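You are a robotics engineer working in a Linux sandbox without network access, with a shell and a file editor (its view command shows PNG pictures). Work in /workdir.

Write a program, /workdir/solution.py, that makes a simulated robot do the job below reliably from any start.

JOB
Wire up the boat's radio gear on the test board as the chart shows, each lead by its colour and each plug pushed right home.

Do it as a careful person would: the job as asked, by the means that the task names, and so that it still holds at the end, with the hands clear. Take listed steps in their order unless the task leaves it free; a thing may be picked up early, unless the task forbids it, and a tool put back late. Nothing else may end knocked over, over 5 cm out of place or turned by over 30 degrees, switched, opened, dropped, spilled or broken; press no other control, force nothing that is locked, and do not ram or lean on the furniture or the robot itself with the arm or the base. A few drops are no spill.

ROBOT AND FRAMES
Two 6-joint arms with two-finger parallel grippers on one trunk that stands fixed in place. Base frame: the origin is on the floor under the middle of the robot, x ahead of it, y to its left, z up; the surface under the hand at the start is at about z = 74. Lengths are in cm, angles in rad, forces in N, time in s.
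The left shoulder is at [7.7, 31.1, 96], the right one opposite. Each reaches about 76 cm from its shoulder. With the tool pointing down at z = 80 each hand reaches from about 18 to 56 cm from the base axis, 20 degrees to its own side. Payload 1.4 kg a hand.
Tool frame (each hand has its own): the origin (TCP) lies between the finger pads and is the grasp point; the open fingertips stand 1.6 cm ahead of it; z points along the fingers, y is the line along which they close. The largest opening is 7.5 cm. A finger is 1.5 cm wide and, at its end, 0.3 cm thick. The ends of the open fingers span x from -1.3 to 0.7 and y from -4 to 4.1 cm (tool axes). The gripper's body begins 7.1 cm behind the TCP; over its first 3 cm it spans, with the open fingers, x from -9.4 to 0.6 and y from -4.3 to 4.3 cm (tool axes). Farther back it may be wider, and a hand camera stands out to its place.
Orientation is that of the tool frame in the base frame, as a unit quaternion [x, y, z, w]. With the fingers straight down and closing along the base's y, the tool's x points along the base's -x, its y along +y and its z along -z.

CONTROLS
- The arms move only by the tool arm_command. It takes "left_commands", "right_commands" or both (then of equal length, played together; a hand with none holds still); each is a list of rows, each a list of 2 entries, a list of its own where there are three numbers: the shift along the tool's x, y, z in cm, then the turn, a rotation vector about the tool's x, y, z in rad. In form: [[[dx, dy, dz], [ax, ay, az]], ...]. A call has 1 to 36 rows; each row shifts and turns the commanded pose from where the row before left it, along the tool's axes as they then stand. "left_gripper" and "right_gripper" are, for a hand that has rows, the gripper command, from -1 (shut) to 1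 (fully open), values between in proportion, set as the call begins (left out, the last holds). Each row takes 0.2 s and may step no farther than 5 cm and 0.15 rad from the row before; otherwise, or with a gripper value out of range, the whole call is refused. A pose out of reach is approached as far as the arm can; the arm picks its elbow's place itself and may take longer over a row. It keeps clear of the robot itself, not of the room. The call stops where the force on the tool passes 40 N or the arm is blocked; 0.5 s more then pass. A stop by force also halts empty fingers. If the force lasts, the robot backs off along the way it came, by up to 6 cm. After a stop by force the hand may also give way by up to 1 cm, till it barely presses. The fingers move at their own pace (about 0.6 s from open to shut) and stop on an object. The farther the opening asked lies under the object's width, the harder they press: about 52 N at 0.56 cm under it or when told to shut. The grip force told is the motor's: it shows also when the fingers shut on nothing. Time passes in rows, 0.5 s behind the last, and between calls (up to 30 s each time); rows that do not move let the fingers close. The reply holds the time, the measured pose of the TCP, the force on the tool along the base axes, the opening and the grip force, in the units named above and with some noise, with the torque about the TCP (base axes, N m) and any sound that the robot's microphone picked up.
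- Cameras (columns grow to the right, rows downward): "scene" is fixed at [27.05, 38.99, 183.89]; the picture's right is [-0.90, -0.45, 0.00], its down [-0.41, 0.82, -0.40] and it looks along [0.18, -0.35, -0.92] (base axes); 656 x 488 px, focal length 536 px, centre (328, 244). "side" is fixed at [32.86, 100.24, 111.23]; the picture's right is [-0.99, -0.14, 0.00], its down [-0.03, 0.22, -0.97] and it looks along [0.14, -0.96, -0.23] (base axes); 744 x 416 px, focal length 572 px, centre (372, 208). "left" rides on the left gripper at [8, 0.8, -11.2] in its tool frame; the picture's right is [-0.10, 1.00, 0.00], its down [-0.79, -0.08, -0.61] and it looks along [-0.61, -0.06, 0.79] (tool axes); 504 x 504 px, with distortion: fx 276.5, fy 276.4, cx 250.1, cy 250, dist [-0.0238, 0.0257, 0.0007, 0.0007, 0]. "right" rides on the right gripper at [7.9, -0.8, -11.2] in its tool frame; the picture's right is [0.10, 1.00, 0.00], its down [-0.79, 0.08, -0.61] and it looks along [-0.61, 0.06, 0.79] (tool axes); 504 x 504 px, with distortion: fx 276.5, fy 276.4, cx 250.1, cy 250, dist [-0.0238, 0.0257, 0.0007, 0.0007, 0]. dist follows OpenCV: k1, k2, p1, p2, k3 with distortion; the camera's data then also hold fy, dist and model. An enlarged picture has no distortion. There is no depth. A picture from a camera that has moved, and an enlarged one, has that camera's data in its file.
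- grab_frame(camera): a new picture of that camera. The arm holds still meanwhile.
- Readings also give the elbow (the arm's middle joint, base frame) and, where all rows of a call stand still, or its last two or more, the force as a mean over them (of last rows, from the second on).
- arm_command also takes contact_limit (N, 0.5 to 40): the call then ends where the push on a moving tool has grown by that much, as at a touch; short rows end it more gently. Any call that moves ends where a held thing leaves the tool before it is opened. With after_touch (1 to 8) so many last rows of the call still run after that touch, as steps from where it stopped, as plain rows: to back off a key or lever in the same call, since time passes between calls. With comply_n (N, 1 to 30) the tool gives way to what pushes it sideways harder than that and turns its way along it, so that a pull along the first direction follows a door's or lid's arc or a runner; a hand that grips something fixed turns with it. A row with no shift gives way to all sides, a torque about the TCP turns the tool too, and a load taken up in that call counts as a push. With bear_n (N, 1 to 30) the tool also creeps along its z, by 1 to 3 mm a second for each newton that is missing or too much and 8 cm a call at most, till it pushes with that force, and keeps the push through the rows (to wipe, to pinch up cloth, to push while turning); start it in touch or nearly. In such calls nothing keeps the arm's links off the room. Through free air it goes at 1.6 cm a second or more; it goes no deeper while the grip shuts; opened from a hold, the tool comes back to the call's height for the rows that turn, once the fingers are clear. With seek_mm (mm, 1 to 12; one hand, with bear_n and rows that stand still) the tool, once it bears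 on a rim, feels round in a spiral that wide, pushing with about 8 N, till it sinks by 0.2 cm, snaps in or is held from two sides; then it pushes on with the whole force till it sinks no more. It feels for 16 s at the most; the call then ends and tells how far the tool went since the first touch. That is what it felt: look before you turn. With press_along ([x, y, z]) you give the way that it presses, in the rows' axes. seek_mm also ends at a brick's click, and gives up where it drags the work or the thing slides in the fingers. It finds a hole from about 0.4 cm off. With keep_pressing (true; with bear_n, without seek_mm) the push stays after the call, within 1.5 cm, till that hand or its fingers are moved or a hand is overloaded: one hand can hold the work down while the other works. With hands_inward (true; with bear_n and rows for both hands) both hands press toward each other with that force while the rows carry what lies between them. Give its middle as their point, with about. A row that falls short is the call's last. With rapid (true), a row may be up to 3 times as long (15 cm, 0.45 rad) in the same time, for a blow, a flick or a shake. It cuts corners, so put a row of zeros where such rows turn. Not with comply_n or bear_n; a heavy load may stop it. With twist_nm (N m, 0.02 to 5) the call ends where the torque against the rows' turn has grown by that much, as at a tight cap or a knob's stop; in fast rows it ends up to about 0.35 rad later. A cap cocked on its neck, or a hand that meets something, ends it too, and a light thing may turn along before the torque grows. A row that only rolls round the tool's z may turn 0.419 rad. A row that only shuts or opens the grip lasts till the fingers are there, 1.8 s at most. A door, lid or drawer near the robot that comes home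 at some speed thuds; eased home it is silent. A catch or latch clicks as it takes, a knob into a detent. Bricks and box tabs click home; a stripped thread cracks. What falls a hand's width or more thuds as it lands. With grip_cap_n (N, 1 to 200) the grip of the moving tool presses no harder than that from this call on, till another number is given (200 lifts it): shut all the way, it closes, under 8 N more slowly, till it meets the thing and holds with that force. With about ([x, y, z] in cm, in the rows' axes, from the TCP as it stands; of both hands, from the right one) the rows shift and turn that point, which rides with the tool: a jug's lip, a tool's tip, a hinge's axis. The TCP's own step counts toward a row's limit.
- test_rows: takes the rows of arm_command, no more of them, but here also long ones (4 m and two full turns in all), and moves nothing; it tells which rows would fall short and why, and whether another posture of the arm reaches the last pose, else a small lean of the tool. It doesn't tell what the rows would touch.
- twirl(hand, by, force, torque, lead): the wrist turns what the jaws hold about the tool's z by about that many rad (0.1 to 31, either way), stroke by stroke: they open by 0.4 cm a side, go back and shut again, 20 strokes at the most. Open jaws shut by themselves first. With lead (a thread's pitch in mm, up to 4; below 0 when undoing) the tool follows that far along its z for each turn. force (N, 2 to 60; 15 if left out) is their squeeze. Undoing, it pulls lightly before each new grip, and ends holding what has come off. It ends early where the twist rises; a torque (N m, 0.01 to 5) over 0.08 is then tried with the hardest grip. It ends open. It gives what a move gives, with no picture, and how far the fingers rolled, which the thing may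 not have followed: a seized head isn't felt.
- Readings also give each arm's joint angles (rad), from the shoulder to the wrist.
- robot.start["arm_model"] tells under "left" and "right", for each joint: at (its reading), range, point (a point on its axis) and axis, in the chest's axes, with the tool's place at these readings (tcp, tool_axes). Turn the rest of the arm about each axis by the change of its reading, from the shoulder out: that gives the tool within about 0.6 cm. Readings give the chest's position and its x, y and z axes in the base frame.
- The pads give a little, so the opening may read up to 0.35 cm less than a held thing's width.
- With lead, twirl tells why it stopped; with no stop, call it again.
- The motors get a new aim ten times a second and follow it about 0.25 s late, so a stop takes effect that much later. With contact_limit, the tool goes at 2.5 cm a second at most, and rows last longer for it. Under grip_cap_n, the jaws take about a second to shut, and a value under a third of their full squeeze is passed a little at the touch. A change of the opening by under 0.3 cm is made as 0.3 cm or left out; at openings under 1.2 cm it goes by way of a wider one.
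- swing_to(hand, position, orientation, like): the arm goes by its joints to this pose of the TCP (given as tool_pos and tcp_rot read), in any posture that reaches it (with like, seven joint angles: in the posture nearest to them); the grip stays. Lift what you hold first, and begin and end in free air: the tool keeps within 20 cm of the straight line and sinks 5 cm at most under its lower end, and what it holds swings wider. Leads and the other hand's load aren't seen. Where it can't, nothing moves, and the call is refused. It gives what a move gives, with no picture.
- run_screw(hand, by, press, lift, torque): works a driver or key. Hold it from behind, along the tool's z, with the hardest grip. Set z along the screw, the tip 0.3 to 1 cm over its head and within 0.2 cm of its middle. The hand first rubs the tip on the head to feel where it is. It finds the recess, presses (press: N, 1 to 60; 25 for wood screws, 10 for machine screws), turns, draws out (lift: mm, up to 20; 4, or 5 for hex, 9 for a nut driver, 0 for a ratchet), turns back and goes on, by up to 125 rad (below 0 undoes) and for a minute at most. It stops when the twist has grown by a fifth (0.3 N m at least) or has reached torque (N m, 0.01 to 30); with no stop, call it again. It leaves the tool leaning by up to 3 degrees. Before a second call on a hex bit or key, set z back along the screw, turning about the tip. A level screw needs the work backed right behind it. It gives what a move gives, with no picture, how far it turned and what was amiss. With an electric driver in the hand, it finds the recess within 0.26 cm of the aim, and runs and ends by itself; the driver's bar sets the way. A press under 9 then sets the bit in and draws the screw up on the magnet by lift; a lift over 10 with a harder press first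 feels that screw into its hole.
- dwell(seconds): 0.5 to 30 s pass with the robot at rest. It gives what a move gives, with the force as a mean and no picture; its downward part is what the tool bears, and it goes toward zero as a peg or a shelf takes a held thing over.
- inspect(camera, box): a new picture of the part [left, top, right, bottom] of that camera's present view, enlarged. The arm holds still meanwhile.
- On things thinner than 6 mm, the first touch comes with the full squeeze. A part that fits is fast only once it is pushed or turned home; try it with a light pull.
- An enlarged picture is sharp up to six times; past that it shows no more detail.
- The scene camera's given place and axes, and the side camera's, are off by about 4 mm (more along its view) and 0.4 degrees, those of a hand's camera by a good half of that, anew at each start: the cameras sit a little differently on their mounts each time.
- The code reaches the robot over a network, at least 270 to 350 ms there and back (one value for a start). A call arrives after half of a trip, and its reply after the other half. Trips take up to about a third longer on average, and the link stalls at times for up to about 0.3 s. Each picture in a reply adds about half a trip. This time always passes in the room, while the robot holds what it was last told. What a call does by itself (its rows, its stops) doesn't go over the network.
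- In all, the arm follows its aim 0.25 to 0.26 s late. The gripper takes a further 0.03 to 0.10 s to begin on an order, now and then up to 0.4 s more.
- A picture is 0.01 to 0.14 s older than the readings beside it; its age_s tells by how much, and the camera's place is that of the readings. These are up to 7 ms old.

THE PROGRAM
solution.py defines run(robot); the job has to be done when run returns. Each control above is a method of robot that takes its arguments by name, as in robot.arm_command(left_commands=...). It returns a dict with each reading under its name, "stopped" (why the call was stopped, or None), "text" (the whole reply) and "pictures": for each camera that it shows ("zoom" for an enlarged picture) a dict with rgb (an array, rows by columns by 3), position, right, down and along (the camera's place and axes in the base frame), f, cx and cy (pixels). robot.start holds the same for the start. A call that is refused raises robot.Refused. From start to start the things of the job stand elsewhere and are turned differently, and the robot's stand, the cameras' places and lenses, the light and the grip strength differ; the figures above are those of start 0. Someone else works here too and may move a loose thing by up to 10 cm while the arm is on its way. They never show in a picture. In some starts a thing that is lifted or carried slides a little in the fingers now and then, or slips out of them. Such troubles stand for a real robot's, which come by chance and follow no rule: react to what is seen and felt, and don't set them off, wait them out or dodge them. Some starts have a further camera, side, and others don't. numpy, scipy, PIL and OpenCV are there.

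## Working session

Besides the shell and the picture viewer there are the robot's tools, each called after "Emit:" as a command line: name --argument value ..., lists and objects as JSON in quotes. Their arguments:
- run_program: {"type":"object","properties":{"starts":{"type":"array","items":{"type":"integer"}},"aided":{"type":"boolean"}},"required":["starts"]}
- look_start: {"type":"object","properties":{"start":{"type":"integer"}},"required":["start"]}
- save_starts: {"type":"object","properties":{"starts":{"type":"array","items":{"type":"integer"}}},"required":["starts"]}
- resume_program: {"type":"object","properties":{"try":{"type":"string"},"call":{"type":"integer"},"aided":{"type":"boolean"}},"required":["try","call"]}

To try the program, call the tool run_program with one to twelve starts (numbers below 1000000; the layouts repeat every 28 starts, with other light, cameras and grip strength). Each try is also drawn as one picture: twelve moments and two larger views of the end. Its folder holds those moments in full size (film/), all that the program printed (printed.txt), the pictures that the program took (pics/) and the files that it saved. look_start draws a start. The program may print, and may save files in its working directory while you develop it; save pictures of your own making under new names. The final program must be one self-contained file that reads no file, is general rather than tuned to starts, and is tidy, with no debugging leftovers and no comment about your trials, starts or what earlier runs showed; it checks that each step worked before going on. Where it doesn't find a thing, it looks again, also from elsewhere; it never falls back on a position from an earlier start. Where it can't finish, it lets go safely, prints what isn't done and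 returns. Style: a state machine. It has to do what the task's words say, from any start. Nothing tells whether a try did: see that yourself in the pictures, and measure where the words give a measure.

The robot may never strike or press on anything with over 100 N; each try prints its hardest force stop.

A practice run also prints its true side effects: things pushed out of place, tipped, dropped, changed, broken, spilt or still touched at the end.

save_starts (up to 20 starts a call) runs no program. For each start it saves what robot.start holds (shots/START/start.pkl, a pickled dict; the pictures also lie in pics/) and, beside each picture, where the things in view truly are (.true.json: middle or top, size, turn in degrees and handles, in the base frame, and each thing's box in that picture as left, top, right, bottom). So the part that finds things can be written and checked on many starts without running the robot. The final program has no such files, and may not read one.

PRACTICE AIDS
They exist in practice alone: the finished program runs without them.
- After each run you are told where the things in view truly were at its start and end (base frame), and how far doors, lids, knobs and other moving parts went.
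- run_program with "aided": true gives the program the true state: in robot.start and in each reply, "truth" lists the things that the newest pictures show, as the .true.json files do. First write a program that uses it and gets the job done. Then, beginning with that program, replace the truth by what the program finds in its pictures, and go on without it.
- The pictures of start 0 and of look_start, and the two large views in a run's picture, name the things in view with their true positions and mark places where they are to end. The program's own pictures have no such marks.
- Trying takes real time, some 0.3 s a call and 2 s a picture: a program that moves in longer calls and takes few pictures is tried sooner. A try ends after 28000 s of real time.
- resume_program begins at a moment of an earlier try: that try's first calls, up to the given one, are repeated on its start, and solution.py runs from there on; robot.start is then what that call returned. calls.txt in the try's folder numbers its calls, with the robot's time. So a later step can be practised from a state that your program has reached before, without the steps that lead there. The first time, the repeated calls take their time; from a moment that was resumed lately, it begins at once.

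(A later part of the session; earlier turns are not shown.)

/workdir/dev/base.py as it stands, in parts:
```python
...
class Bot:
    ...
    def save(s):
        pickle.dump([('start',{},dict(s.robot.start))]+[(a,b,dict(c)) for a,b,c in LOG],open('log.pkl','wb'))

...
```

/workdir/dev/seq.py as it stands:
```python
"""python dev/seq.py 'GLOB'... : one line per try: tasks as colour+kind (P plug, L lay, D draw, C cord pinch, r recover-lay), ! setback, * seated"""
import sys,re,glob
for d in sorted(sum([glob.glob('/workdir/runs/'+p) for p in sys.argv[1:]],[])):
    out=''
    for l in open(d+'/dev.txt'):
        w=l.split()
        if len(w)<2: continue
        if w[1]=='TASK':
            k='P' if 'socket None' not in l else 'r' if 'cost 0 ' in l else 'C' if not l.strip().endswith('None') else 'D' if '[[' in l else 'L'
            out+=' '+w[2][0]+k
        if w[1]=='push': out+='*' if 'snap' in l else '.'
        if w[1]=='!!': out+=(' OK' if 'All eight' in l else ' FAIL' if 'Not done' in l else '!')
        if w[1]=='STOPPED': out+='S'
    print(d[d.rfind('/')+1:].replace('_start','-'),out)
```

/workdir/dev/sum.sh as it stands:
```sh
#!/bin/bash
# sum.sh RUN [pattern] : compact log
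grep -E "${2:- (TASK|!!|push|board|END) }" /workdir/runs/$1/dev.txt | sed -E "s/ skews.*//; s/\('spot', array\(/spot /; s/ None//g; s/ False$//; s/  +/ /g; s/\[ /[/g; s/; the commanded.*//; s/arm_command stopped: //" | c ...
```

Emit:
run_program --starts '[153,154,155,167,156,159,161,164,171,169,174,172]'

```text
start 153: the program ran to its end; ended at 882 s after 461 calls; force stops 0; side effects: rg red a on the floor; rg red b on the floor; ln scrap was pushed out of place; picture: runs/047_start153/film.png
truly, at the start (base frame, cm): green lead middle [53.4, 33.9, 74.2]; green plug middle [35.3, 36.3, 74.6], turned 82.0 degrees; green plug middle [71.5, 31.4, 74.6], turned -98.0 degrees; blue lead middle [46.6, 0.5, 74.2]; blue plug middle [48.3, 18.7, 74.6], turned -5.0 degrees; blue plug middle [44.9, -17.7, 74.6], turned 175.0 degrees; yellow lead middle [37.6, 7.7, 74.2]; yellow plug middle [38.5, 28.2, 74.6], turned -3.0 degrees; yellow plug middle [36.7, -12.9, 74.6], turned 177.0 degrees; red lead middle [61.8, -30.1, 74.2]; red plug middle [43.9, -27.6, 74.6], turned 82.0 degrees; red plug middle [79.7, -32.7, 74.6], turned -98.0 degrees; radio test board middle [58.5, 3.9, 80.2], turned -94.0 degrees; scrap tray middle [38.5, 46.0, 75.4], turned -90.0 degrees
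truly, at the end (base frame, cm): green lead middle [44.3, 23.9, 76.1]; green plug middle [53.7, 21.3, 77.7], turned 87.0 degrees; green plug middle [54.2, 27.5, 77.7], turned 85.0 degrees; blue lead middle [43.4, 15.1, 75.9]; blue plug middle [53.3, 16.4, 77.7], turned -95.0 degrees; blue plug middle [52.8, 10.2, 77.7], turned -94.0 degrees; yellow lead middle [42.5, -5.9, 75.4]; yellow plug middle [52.2, 5.2, 77.5], turned -93.0 degrees; yellow plug middle [50.4, -18.3, 77.8], turned -93.0 degrees; red lead middle [33.9, -5.6, 0.6]; red plug middle [35.0, 4.2, 0.7], turned 155.0 degrees; red plug middle [35.8, 1.3, 0.6], turned 126.0 degrees; motor clamp middle [36.8, 62.0, 74.5], turned -95.0 degrees; thumb nut middle [42.3, 62.0, 74.8], turned 0.0 degrees; launch hull middle [52.0, 60.0, 79.0], turned -90.0 degrees; new motor middle [39.4, 74.2, 75.1], turned -86.0 degrees
Not done: red (2 not home)

start 154: the program ran to its end; ended at 1246 s after 614 calls; force stops 0; side effects: none; picture: runs/047_start154/film.png
truly, at the start (base frame, cm): green lead middle [55.0, 13.8, 74.2]; green plug middle [36.7, 13.8, 74.6], turned 90.0 degrees; green plug middle [73.3, 13.7, 74.6], turned -90.0 degrees; blue lead middle [42.5, -11.9, 74.2]; blue plug middle [42.8, 6.4, 74.6], turned -1.0 degrees; blue plug middle [42.3, -30.2, 74.6], turned 179.0 degrees; yellow lead middle [37.9, -20.8, 74.2]; yellow plug middle [39.7, -0.4, 74.6], turned -5.0 degrees; yellow plug middle [36.1, -41.3, 74.6], turned 175.0 degrees; red lead middle [58.9, -49.9, 74.2]; red plug middle [41.4, -54.4, 74.6], turned 104.0 degrees; red plug middle [76.4, -45.6, 74.6], turned -76.0 degrees; scrap tray middle [38.5, 26.0, 75.4], turned -90.0 degrees; radio test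 board middle [55.4, -13.8, 80.2], turned -101.0 degrees
truly, at the end (base frame, cm): green lead middle [43.4, 8.3, 75.8]; green plug middle [52.5, 4.0, 77.7], turned -100.0 degrees; green plug middle [53.7, 10.1, 77.7], turned -101.0 degrees; blue lead middle [43.6, 0.8, 76.0]; blue plug middle [50.5, -7.0, 77.7], turned -101.0 degrees; blue plug middle [51.6, -0.9, 77.7], turned -100.0 degrees; yellow lead middle [38.2, -21.2, 75.7]; yellow plug middle [49.3, -11.9, 77.7], turned -100.0 degrees; yellow plug middle [45.0, -35.0, 77.7], turned -101.0 degrees; red lead middle [39.4, -19.3, 76.1]; red plug middle [46.8, -25.4, 77.7], turned 78.0 degrees; red plug middle [48.4, -16.8, 77.7], turned -95.0 degrees; motor clamp middle [36.8, 42.0, 74.5], turned -95.0 degrees; scrap tray middle [38.5, 26.0, 75.4], turned -90.0 degrees; thumb nut middle [42.3, 42.0, 74.8], turned 0.0 degrees; launch hull middle [52.0, 40.0, 79.0], turned -90.0 degrees
All eight plugs are home.

start 155: the program ran to its end; ended at 923 s after 421 calls; force stops 2, the hardest at 40 N; side effects: none; picture: runs/047_start155/film.png
truly, at the start (base frame, cm): green lead middle [48.6, 36.3, 74.2]; green plug middle [30.3, 37.3, 74.6], turned 87.0 degrees; green plug middle [66.9, 35.2, 74.6], turned -93.0 degrees; blue lead middle [39.0, -1.9, 74.2]; blue plug middle [35.9, 16.1, 74.6], turned 10.0 degrees; blue plug middle [42.2, -20.0, 74.6], turned -170.0 degrees; yellow lead middle [28.8, -0.8, 74.2]; yellow plug middle [29.8, 19.8, 74.6], turned -3.0 degrees; yellow plug middle [27.9, -21.3, 74.6], turned 177.0 degrees; red lead middle [51.0, -30.7, 74.2]; red plug middle [33.1, -28.5, 74.6], turned 83.0 degrees; red plug middle [68.9, -33.1, 74.6], turned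 -97.0 degrees; radio test board middle [53.5, 1.9, 80.2], turned -96.0 degrees; scrap tray middle [33.5, 46.0, 75.4], turned -90.0 degrees
truly, at the end (base frame, cm): green lead middle [39.8, 24.2, 76.2]; green plug middle [49.2, 19.5, 77.7], turned 83.0 degrees; green plug middle [49.8, 25.6, 77.7], turned 85.0 degrees; blue lead middle [40.2, 15.2, 76.0]; blue plug middle [48.1, 8.3, 77.7], turned -96.0 degrees; blue plug middle [48.7, 14.5, 77.7], turned -96.0 degrees; yellow lead middle [36.8, -7.2, 75.7]; yellow plug middle [47.3, 3.4, 77.7], turned -95.0 degrees; yellow plug middle [44.8, -20.0, 77.7], turned -96.0 degrees; red lead middle [37.1, -4.5, 75.9]; red plug middle [46.8, -1.7, 77.7], turned -95.0 degrees; red plug middle [45.9, -10.4, 77.7], turned -95.0 degrees; scrap tray middle [33.5, 46.0, 75.4], turned -90.0 degrees; motor clamp middle [31.8, 62.0, 74.5], turned -95.0 degrees; launch hull middle [47.0, 60.0, 79.0], turned -90.0 degrees; thumb nut middle [37.3, 62.0, 74.8], turned 0.0 degrees
All eight plugs are home.

start 167: the program ran to its end; ended at 1055 s after 486 calls; force stops 0; side effects: none; picture: runs/047_start167/film.png
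truly, at the start (base frame, cm): green lead middle [50.1, 22.7, 74.2]; green plug middle [31.8, 21.9, 74.6], turned 93.0 degrees; green plug middle [68.3, 23.5, 74.6], turned -87.0 degrees; blue lead middle [39.0, -12.0, 74.2]; blue plug middle [35.4, 6.0, 74.6], turned 13.0 degrees; blue plug middle [42.3, -30.0, 74.6], turned -169.0 degrees; yellow lead middle [35.8, -4.1, 74.2]; yellow plug middle [38.5, 16.2, 74.6], turned -8.0 degrees; yellow plug middle [33.1, -24.5, 74.6], turned 172.0 degrees; red lead middle [49.1, -34.2, 74.2]; red plug middle [31.1, -33.1, 74.6], turned 86.0 degrees; red plug middle [67.2, -35.4, 74.6], turned -94.0 degrees; radio test board middle [53.8, -5.5, 80.2], turned -96.0 degrees; scrap tray middle [33.5, 36.0, 75.4], turned -90.0 degrees
truly, at the end (base frame, cm): green lead middle [43.2, 17.3, 76.4]; green plug middle [52.3, 12.0, 77.7], turned 79.0 degrees; green plug middle [53.3, 18.2, 77.7], turned 81.0 degrees; blue lead middle [42.7, 8.0, 76.0]; blue plug middle [50.4, 1.0, 77.7], turned -100.0 degrees; blue plug middle [51.4, 7.1, 77.7], turned -99.0 degrees; yellow lead middle [38.3, -13.6, 75.7]; yellow plug middle [49.3, -3.9, 77.7], turned -99.0 degrees; yellow plug middle [45.5, -27.1, 77.7], turned -99.0 degrees; red lead middle [38.8, -10.5, 75.8]; red plug middle [48.5, -8.8, 77.7], turned -99.0 degrees; red plug middle [47.0, -17.5, 77.7], turned -99.0 degrees; scrap tray middle [33.5, 36.0, 75.4], turned -90.0 degrees; motor clamp middle [31.8, 52.0, 74.5], turned -95.0 degrees; thumb nut middle [37.3, 52.0, 74.8], turned 0.0 degrees; launch hull middle [47.0, 50.0, 79.0], turned -90.0 degrees
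All eight plugs are home.

start 156: the program ran to its end; ended at 1133 s after 516 calls; force stops 0; side effects: none; picture: runs/047_start156/film.png
truly, at the start (base frame, cm): green lead middle [59.1, 26.1, 74.2]; green plug middle [40.8, 25.7, 74.6], turned 91.0 degrees; green plug middle [77.3, 26.3, 74.6], turned -89.0 degrees; blue lead middle [41.8, 0.1, 74.2]; blue plug middle [42.7, 18.4, 74.6], turned -3.0 degrees; blue plug middle [41.0, -18.1, 74.6], turned 177.0 degrees; yellow lead middle [36.2, -3.3, 74.2]; yellow plug middle [38.8, 17.1, 74.6], turned -7.0 degrees; yellow plug middle [33.8, -23.7, 74.6], turned 173.0 degrees; red lead middle [55.2, -28.1, 74.2]; red plug middle [37.4, -30.7, 74.6], turned 97.0 degrees; red plug middle [73.1, -25.5, 74.6], turned -82.0 degrees; scrap tray middle [38.5, 41.0, 75.4], turned -90.0 degrees; motor clamp middle [36.8, 57.0, 74.5], turned -95.0 degrees; radio test board middle [53.5, -1.6, 80.4], turned -96.0 degrees; thumb nut middle [42.3, 57.0, 74.8], turned 0.0 degrees
truly, at the end (base frame, cm): green lead middle [40.6, 18.2, 76.1]; green plug middle [49.6, 15.9, 77.7], turned -115.0 degrees; green plug middle [50.7, 22.0, 77.7], turned 81.0 degrees; blue lead middle [38.6, 9.8, 75.9]; blue plug middle [48.8, 11.0, 77.7], turned -100.0 degrees; blue plug middle [47.8, 4.9, 77.7], turned -99.0 degrees; yellow lead middle [35.7, -9.7, 75.6]; yellow plug middle [46.7, 0.0, 77.7], turned -99.0 degrees; yellow plug middle [42.7, -23.2, 77.7], turned -100.0 degrees; red lead middle [42.3, -0.1, 79.7]; red plug middle [45.8, -4.9, 77.7], turned -99.0 degrees; red plug middle [34.4, -1.7, 75.0], turned 147.0 degrees; scrap tray middle [38.5, 41.0, 75.4], turned -90.0 degrees; motor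 clamp middle [36.8, 57.0, 74.5], turned -95.0 degrees; thumb nut middle [42.3, 57.0, 74.8], turned 0.0 degrees; launch hull middle [52.0, 55.0, 79.0], turned -90.0 degrees
Not done: red (1 not home)

start 159: the program ran to its end; ended at 1197 s after 568 calls; force stops 1, the hardest at 40 N; side effects: none; picture: runs/047_start159/film.png
truly, at the start (base frame, cm): green lead middle [61.1, 26.9, 74.2]; green plug middle [42.8, 27.4, 74.6], turned 89.0 degrees; blue lead middle [42.9, -1.3, 74.2]; blue plug middle [43.2, 17.0, 74.6], turned -1.0 degrees; blue plug middle [42.7, -19.6, 74.6], turned 179.0 degrees; yellow lead middle [33.8, -8.7, 74.2]; yellow plug middle [34.9, 11.8, 74.6], turned -3.0 degrees; yellow plug middle [32.7, -29.3, 74.6], turned 177.0 degrees; red lead middle [61.3, -36.2, 74.2]; red plug middle [43.3, -35.4, 74.6], turned 87.0 degrees; radio test board middle [54.4, -4.1, 80.2], turned -90.0 degrees; scrap tray middle [38.5, 36.0, 75.4], turned -90.0 degrees
truly, at the end (base frame, cm): green lead middle [43.4, 17.9, 76.7]; green plug middle [48.4, 12.9, 77.7], turned -90.0 degrees; green plug middle [48.5, 19.1, 77.7], turned 90.0 degrees; blue lead middle [40.4, 8.1, 76.1]; blue plug middle [48.3, 1.8, 77.7], turned -91.0 degrees; blue plug middle [48.4, 7.9, 77.7], turned -90.0 degrees; yellow lead middle [43.9, -12.7, 75.9]; yellow plug middle [48.1, -3.2, 77.7], turned 90.0 degrees; yellow plug middle [48.0, -26.7, 77.7], turned 79.0 degrees; red lead middle [38.7, -11.8, 76.0]; red plug middle [48.1, -8.3, 77.7], turned -90.0 degrees; red plug middle [48.0, -17.1, 77.8], turned -89.0 degrees; scrap tray middle [40.5, 37.0, 75.4], turned -76.0 degrees; motor clamp middle [36.8, 52.0, 74.5], turned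 -95.0 degrees; thumb nut middle [42.3, 52.0, 74.8], turned 0.0 degrees; launch hull middle [52.0, 50.0, 79.0], turned -90.0 degrees
All eight plugs are home.

start 161: the program ran to its end; ended at 908 s after 440 calls; force stops 0; side effects: none; picture: runs/047_start161/film.png
truly, at the start (base frame, cm): green lead middle [48.0, 25.9, 74.2]; green plug middle [29.7, 26.3, 74.6], turned 89.0 degrees; green plug middle [66.3, 25.4, 74.6], turned -91.0 degrees; blue lead middle [37.8, -3.1, 74.2]; blue plug middle [36.6, 15.1, 74.6], turned 4.0 degrees; blue plug middle [39.0, -21.4, 74.6], turned -176.0 degrees; yellow lead middle [29.2, -7.5, 74.2]; yellow plug middle [29.9, 13.1, 74.6], turned -2.0 degrees; yellow plug middle [28.5, -28.0, 74.6], turned 178.0 degrees; red lead middle [53.9, -33.7, 74.2]; red plug middle [35.9, -35.5, 74.6], turned 96.0 degrees; red plug middle [71.8, -31.7, 74.6], turned -84.0 degrees; radio test board middle [50.2, -7.7, 80.3], turned -97.0 degrees; scrap tray middle [33.5, 36.0, 75.4], turned -90.0 degrees
truly, at the end (base frame, cm): green lead middle [36.7, 15.2, 76.1]; green plug middle [45.8, 10.1, 77.7], turned -44.0 degrees; green plug middle [46.9, 16.2, 77.7], turned -101.0 degrees; blue lead middle [37.0, 6.8, 76.1]; blue plug middle [43.9, -0.9, 77.7], turned -100.0 degrees; blue plug middle [45.0, 5.2, 77.7], turned -100.0 degrees; yellow lead middle [31.5, -15.5, 75.8]; yellow plug middle [42.7, -5.8, 77.7], turned -99.0 degrees; yellow plug middle [38.6, -28.9, 77.7], turned -100.0 degrees; red lead middle [31.6, -15.3, 76.4]; red plug middle [41.9, -10.7, 77.7], turned 94.0 degrees; red plug middle [40.4, -19.4, 77.7], turned 81.0 degrees; scrap tray middle [33.5, 36.0, 75.4], turned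 -90.0 degrees; launch hull middle [47.0, 50.0, 79.0], turned -90.0 degrees; radio test board middle [48.9, -7.7, 80.2], turned -100.0 degrees
All eight plugs are home.

start 164: the program ran to its end; ended at 908 s after 450 calls; force stops 0; side effects: none; picture: runs/047_start164/film.png
truly, at the start (base frame, cm): green lead middle [56.6, 29.0, 74.2]; green plug middle [38.5, 31.7, 74.6], turned 81.0 degrees; green plug middle [74.7, 26.2, 74.6], turned -99.0 degrees; blue lead middle [41.6, 3.8, 74.2]; blue plug middle [42.0, 22.1, 74.6], turned -1.0 degrees; blue plug middle [41.3, -14.5, 74.6], turned 179.0 degrees; yellow lead middle [37.2, 1.3, 74.2]; yellow plug middle [36.5, 21.8, 74.6], turned 2.0 degrees; yellow plug middle [38.0, -19.3, 74.6], turned -178.0 degrees; red lead middle [56.7, -29.4, 74.3]; red plug middle [38.6, -28.2, 74.6], turned 87.0 degrees; red plug middle [74.7, -30.7, 74.6], turned -94.0 degrees; radio test board middle [52.1, -2.9, 80.2], turned -87.0 degrees; scrap tray middle [38.5, 41.0, 75.4], turned -90.0 degrees
truly, at the end (base frame, cm): green lead middle [36.0, 14.5, 75.7]; green plug middle [45.2, 13.8, 77.7], turned -87.0 degrees; green plug middle [44.7, 20.0, 77.7], turned -87.0 degrees; blue lead middle [36.0, 6.5, 76.0]; blue plug middle [45.4, 8.8, 77.7], turned -87.0 degrees; blue plug middle [45.7, 2.6, 77.7], turned -87.0 degrees; yellow lead middle [37.0, -14.2, 75.9]; yellow plug middle [45.7, -2.4, 77.7], turned -85.0 degrees; yellow plug middle [46.9, -25.8, 77.7], turned -87.0 degrees; red lead middle [36.8, -13.4, 76.4]; red plug middle [46.0, -7.3, 77.8], turned 71.0 degrees; red plug middle [46.4, -16.2, 77.7], turned 98.0 degrees; scrap tray middle [38.5, 41.0, 75.4], turned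 -90.0 degrees; motor clamp middle [36.8, 57.0, 74.5], turned -95.0 degrees; thumb nut middle [42.3, 57.0, 74.8], turned 0.0 degrees; launch hull middle [52.0, 55.0, 79.0], turned -90.0 degrees
All eight plugs are home.

start 171: the program ran to its end; ended at 865 s after 441 calls; force stops 1, the hardest at 40 N; side effects: rg red a on the floor; rg red b on the floor; picture: runs/047_start171/film.png
truly, at the start (base frame, cm): green lead middle [57.5, 28.6, 74.2]; green plug middle [39.4, 25.9, 74.6], turned 98.0 degrees; green plug middle [75.6, 31.2, 74.6], turned -82.0 degrees; blue lead middle [45.4, -6.4, 74.2]; blue plug middle [45.2, 11.9, 74.6], turned 1.0 degrees; blue plug middle [45.6, -24.7, 74.6], turned -179.0 degrees; yellow lead middle [40.3, -1.7, 74.2]; yellow plug middle [40.9, 18.8, 74.6], turned -2.0 degrees; yellow plug middle [39.8, -22.3, 74.6], turned 178.0 degrees; red lead middle [58.7, -31.5, 74.2]; red plug middle [41.5, -36.9, 74.6], turned 107.0 degrees; red plug middle [76.0, -26.2, 74.6], turned -73.0 degrees; scrap tray middle [38.5, 41.0, 75.4], turned -90.0 degrees; motor clamp middle [36.8, 57.0, 74.5], turned -95.0 degrees; thumb nut middle [42.3, 57.0, 74.8], turned 0.0 degrees; radio test board middle [54.7, -3.3, 80.2], turned -88.0 degrees
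truly, at the end (base frame, cm): green lead middle [38.1, 17.2, 75.8]; green plug middle [47.9, 13.5, 77.7], turned -88.0 degrees; green plug middle [47.7, 19.7, 77.7], turned -88.0 degrees; blue lead middle [39.6, 8.0, 76.1]; blue plug middle [48.3, 2.3, 77.7], turned -88.0 degrees; blue plug middle [48.1, 8.5, 77.7], turned -88.0 degrees; yellow lead middle [39.5, -14.6, 75.8]; yellow plug middle [48.3, -2.8, 77.7], turned -86.0 degrees; yellow plug middle [49.2, -26.2, 77.8], turned -86.0 degrees; red lead middle [34.9, -1.6, 0.6]; red plug middle [24.3, -7.8, 0.8], turned -49.0 degrees; red plug middle [43.1, -12.5, 0.6], turned -3.0 degrees; scrap tray middle [38.5, 41.0, 75.4], turned -90.0 degrees; motor clamp middle [36.8, 57.0, 74.5], turned -95.0 degrees; thumb nut middle [42.3, 57.0, 74.8], turned 0.0 degrees; launch hull middle [52.0, 55.0, 79.0], turned -90.0 degrees
Not done: red (2 not home)

start 169: the program ran to its end; ended at 1047 s after 479 calls; force stops 0; side effects: none; picture: runs/047_start169/film.png
truly, at the start (base frame, cm): green lead middle [54.3, 30.2, 74.2]; green plug middle [36.1, 32.0, 74.6], turned 84.0 degrees; green plug middle [72.5, 28.3, 74.6], turned -96.0 degrees; blue lead middle [44.1, 5.5, 74.2]; blue plug middle [43.3, 23.7, 74.6], turned 3.0 degrees; blue plug middle [45.0, -12.8, 74.6], turned -177.0 degrees; yellow lead middle [40.7, -0.3, 74.2]; yellow plug middle [37.6, 20.1, 74.6], turned 9.0 degrees; yellow plug middle [44.0, -20.6, 74.6], turned -171.0 degrees; red lead middle [53.8, -35.3, 74.2]; red plug middle [35.8, -33.1, 74.6], turned 83.0 degrees; red plug middle [71.7, -37.7, 74.6], turned -97.0 degrees; scrap tray middle [38.5, 41.0, 75.4], turned -90.0 degrees; motor clamp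 middle [36.8, 57.0, 74.5], turned -95.0 degrees; thumb nut middle [42.3, 57.0, 74.8], turned 0.0 degrees; launch hull middle [52.0, 55.0, 79.0], turned -90.0 degrees
truly, at the end (base frame, cm): green lead middle [39.9, 13.1, 76.1]; green plug middle [49.8, 13.0, 77.7], turned 106.0 degrees; green plug middle [48.4, 19.1, 77.7], turned 101.0 degrees; blue lead middle [43.3, 3.0, 76.0]; blue plug middle [50.9, 8.2, 77.7], turned -77.0 degrees; blue plug middle [52.4, 2.1, 77.7], turned -76.0 degrees; yellow lead middle [46.9, -16.0, 75.7]; yellow plug middle [53.3, -2.8, 77.7], turned -76.0 degrees; yellow plug middle [58.6, -25.7, 77.7], turned -77.0 degrees; red lead middle [46.5, -15.1, 76.2]; red plug middle [54.5, -7.6, 77.7], turned 103.0 degrees; red plug middle [56.5, -16.3, 77.7], turned 103.0 degrees; scrap tray middle [38.5, 41.0, 75.4], turned -90.0 degrees; thumb nut middle [42.3, 57.0, 74.8], turned 0.0 degrees; launch hull middle [52.0, 55.0, 79.0], turned -90.0 degrees
All eight plugs are home.

start 174: the program ran to its end; ended at 1479 s after 733 calls; force stops 0; side effects: none; picture: runs/047_start174/film.png
truly, at the start (base frame, cm): green lead middle [60.2, 14.7, 74.2]; green plug middle [42.0, 13.1, 74.6], turned 95.0 degrees; blue lead middle [43.3, -22.0, 74.2]; blue plug middle [43.3, -3.7, 74.6], turned 0.0 degrees; blue plug middle [43.3, -40.3, 74.6], turned -180.0 degrees; yellow lead middle [39.2, -14.5, 74.2]; yellow plug middle [42.2, 5.8, 74.6], turned -8.0 degrees; yellow plug middle [36.4, -34.9, 74.6], turned 172.0 degrees; red lead middle [52.6, -47.6, 74.2]; red plug middle [34.9, -51.1, 74.6], turned 101.0 degrees; motor clamp middle [36.8, 42.0, 74.5], turned -95.0 degrees; thumb nut middle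 [42.3, 42.0, 74.8], turned 0.0 degrees; scrap tray middle [38.5, 26.0, 75.4], turned -90.0 degrees; new motor middle [39.4, 54.2, 75.1], turned -86.0 degrees; launch hull middle [52.0, 40.0, 79.0], turned -90.0 degrees; radio test board middle [57.1, -14.2, 80.2], turned -81.0 degrees
truly, at the end (base frame, cm): green lead middle [42.4, 1.6, 76.2]; green plug middle [50.3, 8.3, 77.7], turned 102.0 degrees; green plug middle [51.0, 2.2, 77.7], turned -83.0 degrees; blue lead middle [44.1, -8.0, 77.6]; blue plug middle [52.3, -8.9, 77.7], turned -83.0 degrees; blue plug middle [51.6, -2.7, 77.7], turned -84.0 degrees; yellow lead middle [44.7, -26.4, 75.7]; yellow plug middle [52.7, -13.9, 77.7], turned -83.0 degrees; yellow plug middle [55.4, -37.3, 77.7], turned -83.0 degrees; red lead middle [44.4, -24.0, 76.0]; red plug middle [53.2, -18.9, 77.7], turned -82.0 degrees; red plug middle [54.2, -27.6, 77.7], turned -84.0 degrees; motor clamp middle [36.8, 42.0, 74.5], turned -95.0 degrees; scrap tray middle [38.5, 26.0, 75.4], turned -90.0 degrees; thumb nut middle [42.3, 42.0, 74.8], turned 0.0 degrees; launch hull middle [52.0, 40.0, 79.0], turned -90.0 degrees
All eight plugs are home.

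start 172: the program ran to its end; ended at 934 s after 450 calls; force stops 0; side effects: none; picture: runs/047_start172/film.png
truly, at the start (base frame, cm): green lead middle [53.8, 19.8, 74.2]; green plug middle [35.5, 20.0, 74.6], turned 89.0 degrees; green plug middle [72.1, 19.5, 74.6], turned -91.0 degrees; blue lead middle [37.2, -9.4, 74.2]; blue plug middle [37.9, 8.9, 74.6], turned -2.0 degrees; blue plug middle [36.6, -27.7, 74.6], turned 178.0 degrees; yellow lead middle [31.3, -16.0, 74.2]; yellow plug middle [31.8, 4.6, 74.6], turned -1.0 degrees; yellow plug middle [31.0, -36.5, 74.6], turned 179.0 degrees; red lead middle [53.8, -36.6, 74.2]; red plug middle [35.8, -35.8, 74.6], turned 88.0 degrees; radio test board middle [52.4, -10.2, 80.3], turned -89.0 degrees; scrap tray middle [33.5, 31.0, 75.4], turned -90.0 degrees; wiring chart middle [69.7, -4.7, 87.3], turned -89.0 degrees
truly, at the end (base frame, cm): green lead middle [36.6, 9.7, 75.9]; green plug middle [46.5, 6.5, 77.7], turned -87.0 degrees; green plug middle [46.1, 12.7, 77.7], turned -87.0 degrees; blue lead middle [38.6, 1.3, 76.0]; blue plug middle [47.0, -4.7, 77.7], turned -87.0 degrees; blue plug middle [46.7, 1.5, 77.7], turned -87.0 degrees; yellow lead middle [38.7, -22.3, 76.1]; yellow plug middle [47.1, -9.7, 77.7], turned -87.0 degrees; yellow plug middle [48.4, -33.7, 78.5], turned 88.0 degrees; red lead middle [38.5, -19.3, 75.9]; red plug middle [47.4, -14.7, 77.7], turned -88.0 degrees; red plug middle [47.8, -23.5, 77.7], turned 93.0 degrees; scrap tray middle [33.5, 31.0, 75.4], turned -90.0 degrees; motor clamp middle [31.8, 47.0, 74.5], turned -95.0 degrees; thumb nut middle [37.3, 47.0, 74.8], turned 0.0 degrees; launch hull middle [47.0, 45.0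, 79.0], turned -90.0 degrees
All eight plugs are home.
```

```bash
cd /workdir; python dev/seq.py '047*' | cut -c1-200; for s in 153 171 156 172; do echo "--- $s"; dev/sum.sh 047_start$s ' (TASK|!!|STOPPED|heard [tp])' | grep -v "TASK blue" | tail -11 | cut -c1-190; done
```

```text
047-153  yL bP* gD gP* gP* bP* yP.* yP* rD rL! rL! rC rC FAIL
047-154  yL bP..* gD gP* gL gP* bL bP* yP* yP* rD rP* rC rC! rC rC! rC! rr! rL rP* rP* OK
047-155  yL bPS.* gD gP* gP* bP* yP* yP* rD rP* rPS..* OK
047-156  yL bP* gD gP.* gP* bP* yP* yP* rD rL rP............* rC FAIL
047-159  yL bP....* gDS yL gP* gL gL gP.* bP* yLS! yP* yL yP* rD rP* rP! rr rP* OK
047-161  yL bP.* gD gP* gP.* bP.* yPS* yP* rD rL rP! rr rP* rPS.* OK
047-164  yL bP* gD gP* gL gP! gr gP* bP* yP* yC yP* rD rP* rP* OK
047-167  yL bP* gD gP.....! gr gP....! gr gP* gP.* bP* yP* yP* rD rP* rP* OK
047-169  yL bP* bP* gD gP* gP* yP! yr yP..! yr yP* yC yP* rC rP* rP* OK
047-171  yL bPS.* gD gL gP* gP! gr gP.* bL bP* yP* yP* rD FAIL
047-172  yL bP* gD gL gP* gP.* bP* yP* yP.! yr yP* rD rP* rP* OK
047-174  yL bP* gD gL gP* gP* bL bP! br bC! bC yL yL yP* yP* rD rL rP* rP* bP! br bP...............! br bP! br bP* OK
--- 153
199 TASK yellow [-16. 1.4] 96.00 right [42. 0. 0.] False 3.20 cost 0.89 socket 0.80 ()
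249 TASK yellow [-12. -31.2] -72.00 right [35. 0. 0.] False 3.20 cost 0.10 socket -22.65 ()
282 TASK red [-7. -32.6] -180.00 right [20. 0. 0.] True 3.20 cost 4.80 socket spot [-20. , -6.4]), 120) [[-3.0, -36.0, 26.0], [-22.0, -36.0, 28.0]]
308 heard thud, thud
329 TASK red [-20.2 35.2] -156.00 left [20. 0. 0.] True 3.20 cost 8.66 socket spot [-20. , 20.2]), -84) ()
334 !! hover: the red plug is not where it was
356 TASK red [-20.4 35.2] -150.00 left [20. 0. 0.] True 3.20 cost 12.12 socket spot [-20. , 20.2]), -84) ()
361 !! hover: the red plug is not where it was
383 TASK red [-15.78 35.83] 180.00 left [30. 0. 12.] True 3.20 cost 14.87 socket spot [-16.85, 30.43]), -72) () 4.25
412 TASK red [-24.63 19.89] -163.00 left [15. 0. 12.] True 3.20 cost 16.43 socket spot [-8.16, -5.72]), -108) () 8.25
461 !! Not done: red (2 not home)
--- 171
104 TASK green [-17. 27.2] 156.00 left [20. 0. 0.] True 3.20 cost 7.95 socket spot [-13. , 32.8]), 72) ()
131 TASK green [-10.8 34.2] 72.00 left [35. 0. 0.] False 3.20 cost 3.89 socket 23.20 ()
163 TASK green [-16. 0.8] -54.00 left [35. 0. 0.] False 3.20 cost 0.08 socket 17.00 ()
176 !! take: the plug sits badly in the fingers
177 TASK green [-17.14 -0.53] -50.00 left [35. 0. 0.] False 3.20 cost 0 socket spot [-14.4, 7.6]), -120) ()
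192 TASK green [-12.6 6.6] -72.00 left [35. 0. 0.] False 2.40 cost 1.52 socket 17.00 ()
295 TASK yellow [-9.8 4.6] 78.00 right [35. 0. 0.] False 2.40 cost 1.53 socket 0.80 ()
332 TASK yellow [-14.6 -31.6] -78.00 right [35. 0. 0.] False 3.20 cost 0.01 socket -22.65 ()
367 TASK red [-9.2 -33. ] -162.00 right [20. 0. 0.] True 3.20 cost 5.38 socket spot [-7.4, -6.4]), 96) [[-3.0, -35.0, 26.0], [-21.0, -35.0, 28.0]]
399 heard thud, thud
441 !! Not done: red (2 not home)
--- 156
5 TASK yellow [-12.2 -24. ] -90.00 right [20. 0. 12.] False 3.20 cost 4.81 socket spot [-10.2, -40. ]), -84) ()
66 TASK green [-10.6 26. ] -174.00 left [20. 0. 0.] True 3.20 cost 4.84 socket spot [-8.8, -5. ]), -108) [[-3.0, 31.0, 26.0], [-22.0, 31.0, 30.0]]
100 TASK green [-4.4 31.6] 84.00 left [35. -7. 0.] False 3.20 cost 0.80 socket 23.20 ()
142 TASK green [-6.8 -3.2] -78.00 left [35. 0. 0.] False 3.20 cost 0.03 socket 17.00 ()
213 TASK yellow [-11.2 1.4] 84.00 right [35. 0. 0.] False 3.20 cost 2.25 socket 0.80 ()
247 TASK yellow [-12.4 -31.8] -78.00 right [35. 0. 0.] False 3.20 cost 0.04 socket -22.65 ()
281 TASK red [-7.8 -30.2] -168.00 right [20. 0. 0.] True 3.20 cost 6.12 socket spot [-10.2, -13.4]), -96) [[-3.0, -28.0, 26.0], [-21.0, -28.0, 30.0]]
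314 TASK red [-5.6 -12. ] -78.00 left [20. 0. 0.] False 3.20 cost 8.97 socket spot [-14.4, 27.2]), 72) ()
345 TASK red [-14.2 27.4] 60.00 left [35. 0. 0.] False 3.20 cost 12.24 socket -4.20 ()
448 TASK red [-17.44 -5.99] -167.00 right [15. 0. -24.] False 3.20 cost 15.45 socket spot [-9.91, 1.29]), 96) [[-1.0, -4.0, 16.0]] 20.25
516 !! Not done: red (1 not home)
--- 172
156 TASK green [-13.4 -2.6] -78.00 left [35. 0. 0.] False 3.20 cost 1.80 socket 17.00 ()
232 TASK yellow [-16.2 2.8] 90.00 right [35. 0. 0.] False 3.20 cost 0.19 socket 0.80 ()
264 TASK yellow [-15.2 -32.8] -84.00 right [35. 0. 0.] False 3.20 cost 0.00 socket -22.65 ()
288 !! push_home: the board gives way
291 TASK yellow [-5.82 -22.68] 0.00 right [35. 0. 0.] False 3.20 cost 0 socket spot [-6. , -31.6]), -84) ()
309 TASK yellow [-8. -31.4] -84.00 right [35. 0. 0.] False 3.20 cost 0.00 socket -22.65 ()
343 TASK red [-13.4 -25. ] 174.00 right [20. 0. 0.] True 3.20 cost 4.11 socket spot [-18.6, -3.6]), 96) [[-3.0, -36.0, 26.0], [-24.0, -36.0, 28.0]]
357 heard pop
378 TASK red [-15.8 -3.6] 96.00 right [35. 0. 0.] False 3.20 cost 1.49 socket -4.20 ()
413 TASK red [-17.8 -28.2] -84.00 right [35. 0. 0.] False 3.20 cost 0.02 socket -13.05 ()
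450 !! All eight plugs are home.
```

```bash
cd /workdir; f(){ awk -v a=$2 -v b=$3 '$1>=a && $1<=b' runs/047_start$1/dev.txt | grep -v "seated?\|view \|camera shift\|wall" | cut -c1-130; echo; }; f 153 288 314; f 171 373 404; f 172 352 378;  grep "seated? yellow -22" runs/047_start172/dev.txt
```

```text
288 above [ 0.09  0.1  -0.02]
289 down [-0.15  0.14 -0.48] [0.3, 0.1, 4.6]
290 down [-0.14  0.09 -0.51] [-1.2, -0.7, 9.5]
290 == take real 1060 t 603.10
291 shut [-0.06  0.06 -0.51] 1.09
292 == lay_down real 1066 t 607.00
293 tow 1.35 [ -8. -35.   8.] [-0.3, 0.5, -1.3]
294 tow 1.37 [ -7. -36.  13.] [0.1, 0.3, -0.8]
295 tow 1.67 [ -5. -36.  19.] [-0.5, -0.1, -1.7]
296 tow 1.78 [ -3. -36.  25.] [0.2, 0.5, -0.6]
297 tow 1.11 [ -9. -36.  28.] [1.9, 0.4, 0.3]
298 tow 1.22 [-15. -36.  29.] [1.4, -0.8, 1.6]
299 tow 1.13 [-22. -36.  30.] [1.3, -0.6, 1.3]
300 tow 0.73 [-23. -30.  28.] [-0.5, -1.6, -2.4]
301 tow 0.56 [-23. -25.  28.] [-1.1, -1.1, -3.1]
302 tow 0.53 [-22. -20.  25.] [-1.0, -3.4, -1.6]
303 tow 0.65 [-22. -17.  23.] [-1.5, -2.9, -2.3]
304 tow 1.30 [-21. -14.  18.] [-0.6, -3.1, -0.7]
305 tow 1.37 [-21. -10.  13.] [-2.2, -3.1, -1.1]
306 tow 1.41 [-21.  -7.   8.] [-2.2, -2.8, -1.0]
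307 laid [0.94 1.61 0.17] 1.09 [0.2, 0.7, 1.8]
308 heard thud, thud
309 == look_over real 1121 t 635.00
314 board [54.22  4.53] -3.81 skews [-0.17  0.2   0.07  0.2  -1.87 -2.15] [-0.11 -0.12  0.78 -0.79 -3.47  1.57]
314 plugs seated [12.0, 23.2, 17.0, 5.8, 0.8, -22.65]
314 == choose real 1129 t 639.80
314 == look_over real 1130 t 639.80

373 above [-0.17 -0.12  0.03]
374 down [-0.12 -0.05 -0.36] [-0.7, -1.2, 6.5]
375 down [-0.11 -0.06 -0.38] [-4.6, -1.4, 10.9]
375 == take real 1215 t 762.90
376 shut [-0.39  0.7  -0.41] 1.12
377 == lay_down real 1221 t 766.80
378 tow 1.32 [-11. -34.   8.] [0.4, 0.4, -0.9]
379 tow 1.35 [ -9. -35.  13.] [0.2, -0.2, -0.9]
380 tow 1.36 [ -7. -35.  19.] [0.5, 0.6, -1.2]
381 tow 1.53 [ -4. -35.  24.] [0.0, 0.1, -1.9]
382 tow 1.82 [ -4. -35.  25.] [-0.8, -0.1, -2.1]
383 tow 1.01 [ -8. -35.  28.] [2.5, -0.8, 1.3]
384 tow 1.06 [-15. -35.  29.] [1.4, -0.9, 1.8]
385 tow 1.12 [-21. -36.  30.] [1.5, 0.0, 1.0]
386 tow 0.29 [-21. -31.  29.] [1.4, -0.6, 1.4]
387 tow 0.84 [-21. -27.  29.] [1.2, -0.9, -0.7]
388 tow 0.30 [-21. -24.  28.] [-1.1, -1.2, -1.8]
389 tow 0.51 [-20. -20.  26.] [-1.5, -1.1, -1.9]
390 tow 0.47 [-18. -17.  24.] [-1.4, -2.1, -1.4]
391 tow 1.22 [-16. -14.  20.] [-1.6, -0.9, -1.5]
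392 tow 1.40 [-14. -11.  16.] [-3.5, -2.0, -0.3]
393 tow 1.52 [-11.  -9.  12.] [-2.3, -1.1, -0.2]
394 tow 1.20 [-8. -6.  8.] [-2.8, -1.8, -0.6]
395 laid [1.13 0.67 0.12] 1.08 [-1.1, -0.8, 1.0]
397 == look_over real 1285 t 798.70
399 heard thud, thud
402 board [50.95 -3.54] 2.37 skews [ 0.03  0.24  0.97 -0.92 -1.24 -0.79] [-0.32  0.01  0.67 -1.49 -6.16 -1.24]
402 plugs seated [5.8, 23.2, 17.0, 12.0, 0.8, -22.65]
402 == choose real 1297 t 803.70
402 == look_over real 1297 t 803.70

352 shut [-0.05  0.02 -0.32] 1.09
353 == lay_down real 1247 t 741.10
354 tow 1.64 [-13. -31.   7.] [2.7, 2.0, -4.0]
355 tow 2.28 [-12. -35.  11.] [2.3, 3.1, -4.2]
356 tow 2.48 [-10. -35.  14.] [5.1, 2.7, -6.1]
357 heard pop
357 tow 1.65 [ -7. -36.  20.] [0.5, -1.1, -1.9]
358 tow 1.18 [ -3. -37.  26.] [-0.7, 0.4, -2.0]
359 tow 1.06 [ -9. -37.  28.] [2.9, -0.7, 1.0]
360 tow 1.07 [-15. -37.  28.] [2.0, -0.5, 1.6]
361 tow 1.24 [-22. -37.  29.] [2.2, -0.5, 0.9]
362 tow 0.67 [-24. -34.  30.] [1.9, -1.4, 1.2]
363 tow 0.40 [-25. -29.  29.] [0.6, -1.2, 1.9]
364 tow 0.24 [-24. -25.  28.] [0.7, -1.5, 0.5]
365 tow 1.05 [-23. -21.  28.] [-0.9, -0.6, 1.2]
366 tow 0.51 [-23. -16.  25.] [-0.4, -0.6, 0.4]
367 tow 0.27 [-22. -13.  21.] [-0.9, -0.4, -0.6]
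368 tow 1.24 [-22. -10.  18.] [-1.5, -2.1, -1.0]
369 tow 1.57 [-21.  -7.  13.] [-1.8, -0.5, 0.3]
370 tow 1.34 [-20.  -4.   8.] [-2.0, -0.5, 0.1]
371 laid [ 1.38  0.81 -0.18] 1.09 [0.0, 0.0, 1.6]
373 == look_over real 1315 t 773.30
378 board [ 49.06 -10.43] 4.64 skews [ 0.38  0.71  0.46 -2.05  3.05 -0.97] [-0.06 -0.28  0.53 -2.22 -2.56  0.59]
378 plugs r(-17.4,-38.6,-84|1.30) r(-15.8,-3.6,96|1.26) seated [5.8, 23.2, 17.0, 12.0, 0.8, -22.65]
378 == choose real 1322 t 778.50
378 TASK red [-15.8  -3.6] 96.00 right [35.  0.  0.] False 3.20 cost 1.49 socket -4.20 None () None
378 == hover real 1323 t 778.50

343 seated? yellow -22.65 []
378 seated? yellow -22.65 []
413 seated? yellow -22.65 []
446 seated? yellow -22.65 [1.]
```

```bash
cd /workdir; cat > dev/mm.py <<'E'
"""python dev/mm.py RUN:idx,idx ... -> v/m.png"""
import sys,numpy as np
from PIL import Image,ImageDraw
I=[]
for a in sys.argv[1:]:
    r,ks=a.split(':')
    for k in ks.split(','):
        im=Image.open('/workdir/runs/%s/map%02d.png'%(r,int(k))).crop((20,40,520,270));ImageDraw.Draw(im).text((2,2),r[-3:]+' '+k,fill=(255,255,0));I.append(np.array(im))
c=min(3,len(I))
while len(I)%c: I.append(I[0]*0)
Image.fromarray(np.vstack([np.hstack(I[i:i+c]) for i in range(0,len(I),c)])).save('/workdir/v/m.png')
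E
python dev/mm.py 047_start153:8,9,12 047_start171:11,12 047_start172:11 047_start156:8,9,10,11,12,13
```

```text
(no output)
```

View /workdir/v/m.png

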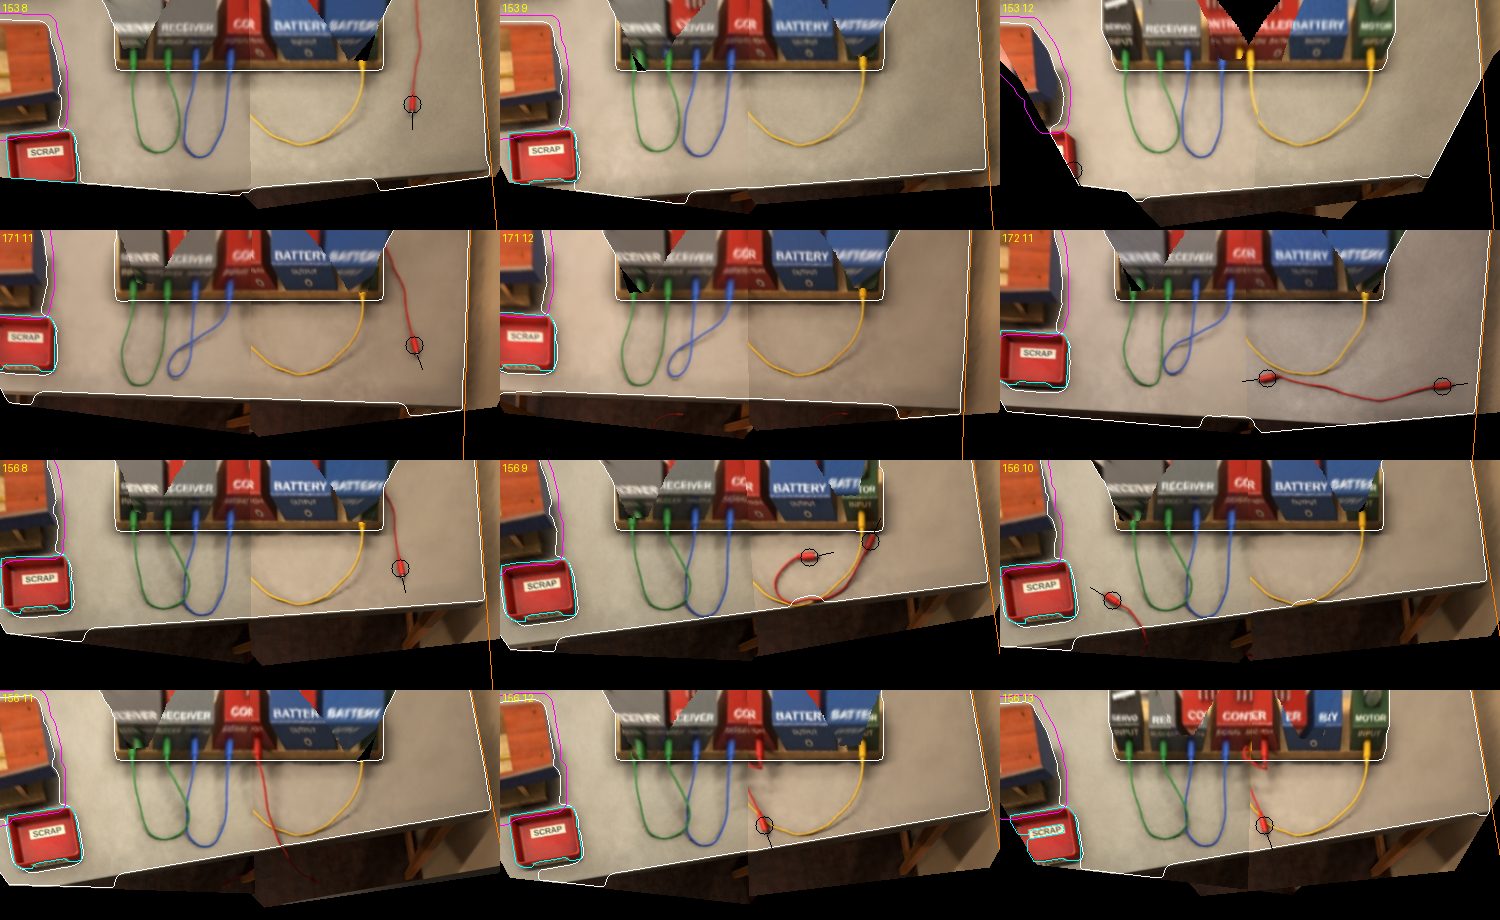

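```bash
cd /workdir; ls runs/047_start153/film runs/047_start171/film; python dev/landings.py '04[2347]*' | grep " r " ; cat dev/landings.py
```

```text
runs/047_start153/film:
00_0s.png
01_36s.png
02_63s.png
03_101s.png
04_148s.png
05_211s.png
06_265s.png
07_377s.png
08_525s.png
09_679s.png
10_754s.png
11_882s.png

runs/047_start171/film:
00_0s.png
01_34s.png
02_61s.png
03_98s.png
04_149s.png
05_218s.png
06_271s.png
07_376s.png
08_517s.png
09_675s.png
10_751s.png
11_865s.png
100 r P(-4,-29) spot(-16,2,132) slack 4 bend 22 -> (-14,3,120) (-5,-28,-108) moved (-1,1)
103 r P(-4,-32) spot(-6,-6,96) slack 11 bend 3 -> (-4,-6,72) (7,-32,-12) moved (11,0)
104 r P(-8,-34) spot(-7,-6,84) slack 9 bend -6 -> (-5,-6,78) (-22,-38,-120) moved (-14,-4)
105 r P(-4,-30) spot(-13,5,132) slack 1 bend 28 -> (-12,5,102) (-3,-28,-102) moved (2,2)
106 r P(-4,-30) spot(-12,5,120) slack 1 bend 18 -> (-10,5,78) (-3,-27,-36) moved (1,3)
107 r P(-4,-32) spot(-6,-8,84) slack 12 bend -10 -> (-5,-8,60) (2,-36,-30) moved (7,-4)
108 r P(-4,-32) spot(-9,-5,108) slack 9 bend 9 -> (-7,-5,102) (-15,-39,-96) moved (-11,-7)
110 r P(-4,-32) spot(-7,-5,96) slack 9 bend -0 -> (-5,-5,90) (-3,-39,-66) moved (1,-7)
112 r P(-8,-32) spot(-16,1,108) slack 3 bend 4 -> (-14,1,102) (-6,-34,-66) moved (2,-2)
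129 r P(-4,-33) spot(-16,2,120) slack -0 bend 12 -> (-13,3,120) (-12,-32,-78) moved (-8,1)
130 r P(-4,-36) spot(-17,-4,120) slack 2 bend 8 -> (-15,-1,114) (-10,-37,-78) moved (-6,-1)
132 r P(-4,-36) spot(-6,-5,84) slack 5 bend -10 -> (-5,-4,60) (-8,-40,-78) moved (-4,-4)
134 r P(-4,-30) spot(-17,2,132) slack 2 bend 20 -> (-17,2,114) (-7,-32,-90) moved (-2,-2)
135 r P(-4,-33) spot(-14,3,108) slack -1 bend 3 -> (-14,5,78) (-9,-31,-72) moved (-4,2)
137 r P(-4,-34) spot(-21,-5,120) slack 3 bend -1 -> (-19,-4,108) (-0,-33,-42) moved (4,1)
138 r P(-4,-33) spot(-16,1,132) slack 1 bend 23 -> (-15,2,120) (-9,-30,-120) moved (-5,3)
141 r P(-8,-33) spot(-19,-1,96) slack 2 bend -13 -> (-17,1,84) (-9,-32,-54) moved (-1,1)
142 r P(-3,-36) spot(-17,-4,96) slack 1 bend -18 -> (-15,-4,90) (-4,-37,-54) moved (-1,-1)
143 r P(-1,-34) spot(-7,-6,144) slack 8 bend 41 -> (-6,-5,132) (-7,-38,-84) moved (-6,-4)
144 r P(-3,-36) spot(-19,-5,108) slack 2 bend -9 -> (-17,-6,90) (-14,-34,-144) moved (-11,2)
145 r P(-4,-37) spot(-21,-6,120) slack 1 bend 0 -> (-18,-6,120) (-5,-39,-66) moved (-1,-2)
146 r P(-4,-36) spot(-16,-4,84) slack 2 bend -26 -> (-14,-3,78) (-5,-37,-54) moved (-1,-1)
147 r P(-4,-32) spot(-14,3,132) slack -0 bend 26 -> (-14,5,114) (-8,-30,-72) moved (-4,2)
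148 r P(-4,-30) spot(-16,1,132) slack 4 bend 22 -> (-14,0,120) (-3,-33,-54) moved (1,-3)
149 r P(-4,-36) spot(-17,-4,108) slack 2 bend -4 -> (-15,-3,108) (-4,-37,-54) moved (0,-1)
150 r P(-4,-33) spot(-19,-6,108) slack 6 bend -10 -> (-17,-7,108) (-0,-38,-54) moved (4,-5)
151 r P(-4,-32) spot(-16,1,132) slack 2 bend 23 -> (-15,1,114) (-5,-32,-84) moved (-0,-0)
152 r P(-4,-30) spot(-16,5,132) slack -0 bend 24 -> (-13,5,132) (-7,-27,-120) moved (-2,3)
153 r P(-2,-36) spot(-20,-6,120) slack 2 bend -1 -> 
154 r P(-4,-32) spot(-17,2,132) slack 0 bend 22 -> (-16,1,90) 
155 r P(-4,-33) spot(-19,2,132) slack -1 bend 20 -> (-16,5,102) (-8,-30,-60) moved (-3,3)
156 r P(-4,-28) spot(-10,-13,-96) slack 21 bend 153 -> (-6,-12,-78) (-2,-24,-24) moved (2,4)
159 r P(-4,-33) spot(-13,-1,108) slack 3 bend 3 -> (-11,0,102) (-5,-35,-72) moved (-0,-2)
161 r P(-4,-30) spot(-16,2,132) slack 3 bend 23 -> (-13,1,108) (-2,-31,-90) moved (2,-1)
164 r P(-4,-32) spot(-13,2,120) slack 1 bend 16 -> (-11,2,114) (-7,-33,-66) moved (-3,-1)
167 r P(-8,-33) spot(-21,-4,144) slack 4 bend 29 -> (-20,-2,138) (-7,-35,-66) moved (0,-2)
171 r P(-1,-35) spot(-7,-6,96) slack 7 bend -7 -> 
172 r P(-4,-36) spot(-19,-4,96) slack 1 bend -18 -> (-16,-4,96) (-17,-39,-84) moved (-13,-3)
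174 r P(-4,-36) spot(-17,-4,84) slack 2 bend -28 -> (-15,-3,126) (-12,-25,150) moved (-8,11)
"""draws: plan against outcome"""
import sys,re,glob,numpy as np
for d in sorted(sum([glob.glob('/workdir/runs/'+p) for p in sys.argv[1:]],[])):
    T=None
    for l in open(d+'/dev.txt'):
        w=l.split()
        if len(w)<2: continue
        if w[1]=='plugs' and T:
            N=[tuple(map(float,m[1:])) for m in re.findall(r'(\w)\((-?[\d.]+),(-?[\d.]+),(-?\d+)\|',l) if m[0]==T[0]]
            c,sp,yaw,top=T;P=np.array([top[0]+(16.5 if top[2]>29 else 20),top[1]]);ch=sp-P;N.sort(key=lambda p:np.hypot(p[0]-sp[0],p[1]-sp[1]))
            b=(yaw-np.degrees(np.arctan2(ch[1],ch[0]))+180)%360-180
            print(d[-3:],c,'P(%.0f,%.0f) spot(%.0f,%.0f,%.0f) slack %.0f bend %.0f ->'%(*P,*sp,yaw,36.5-np.linalg.norm(ch),b),*['(%.0f,%.0f,%.0f)'%p for p in N],'moved (%.0f,%.0f)'%(N[1][0]-P[0],N[1][1]-P[1]) if len(N)>1 else '');T=None
        if w[1]=='TASK':
            m=re.search(r'spot \[(.*?)\]\), (-?\d+)\) \[\[.*\], \[(.*?)\]\]',l.replace("('spot', array(",'spot '))
            T=m and (w[2][0],np.array(m[1].split(','),float),float(m[2]),np.array(m[3].split(','),float))
        if w[1]=='!!': T=None
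```

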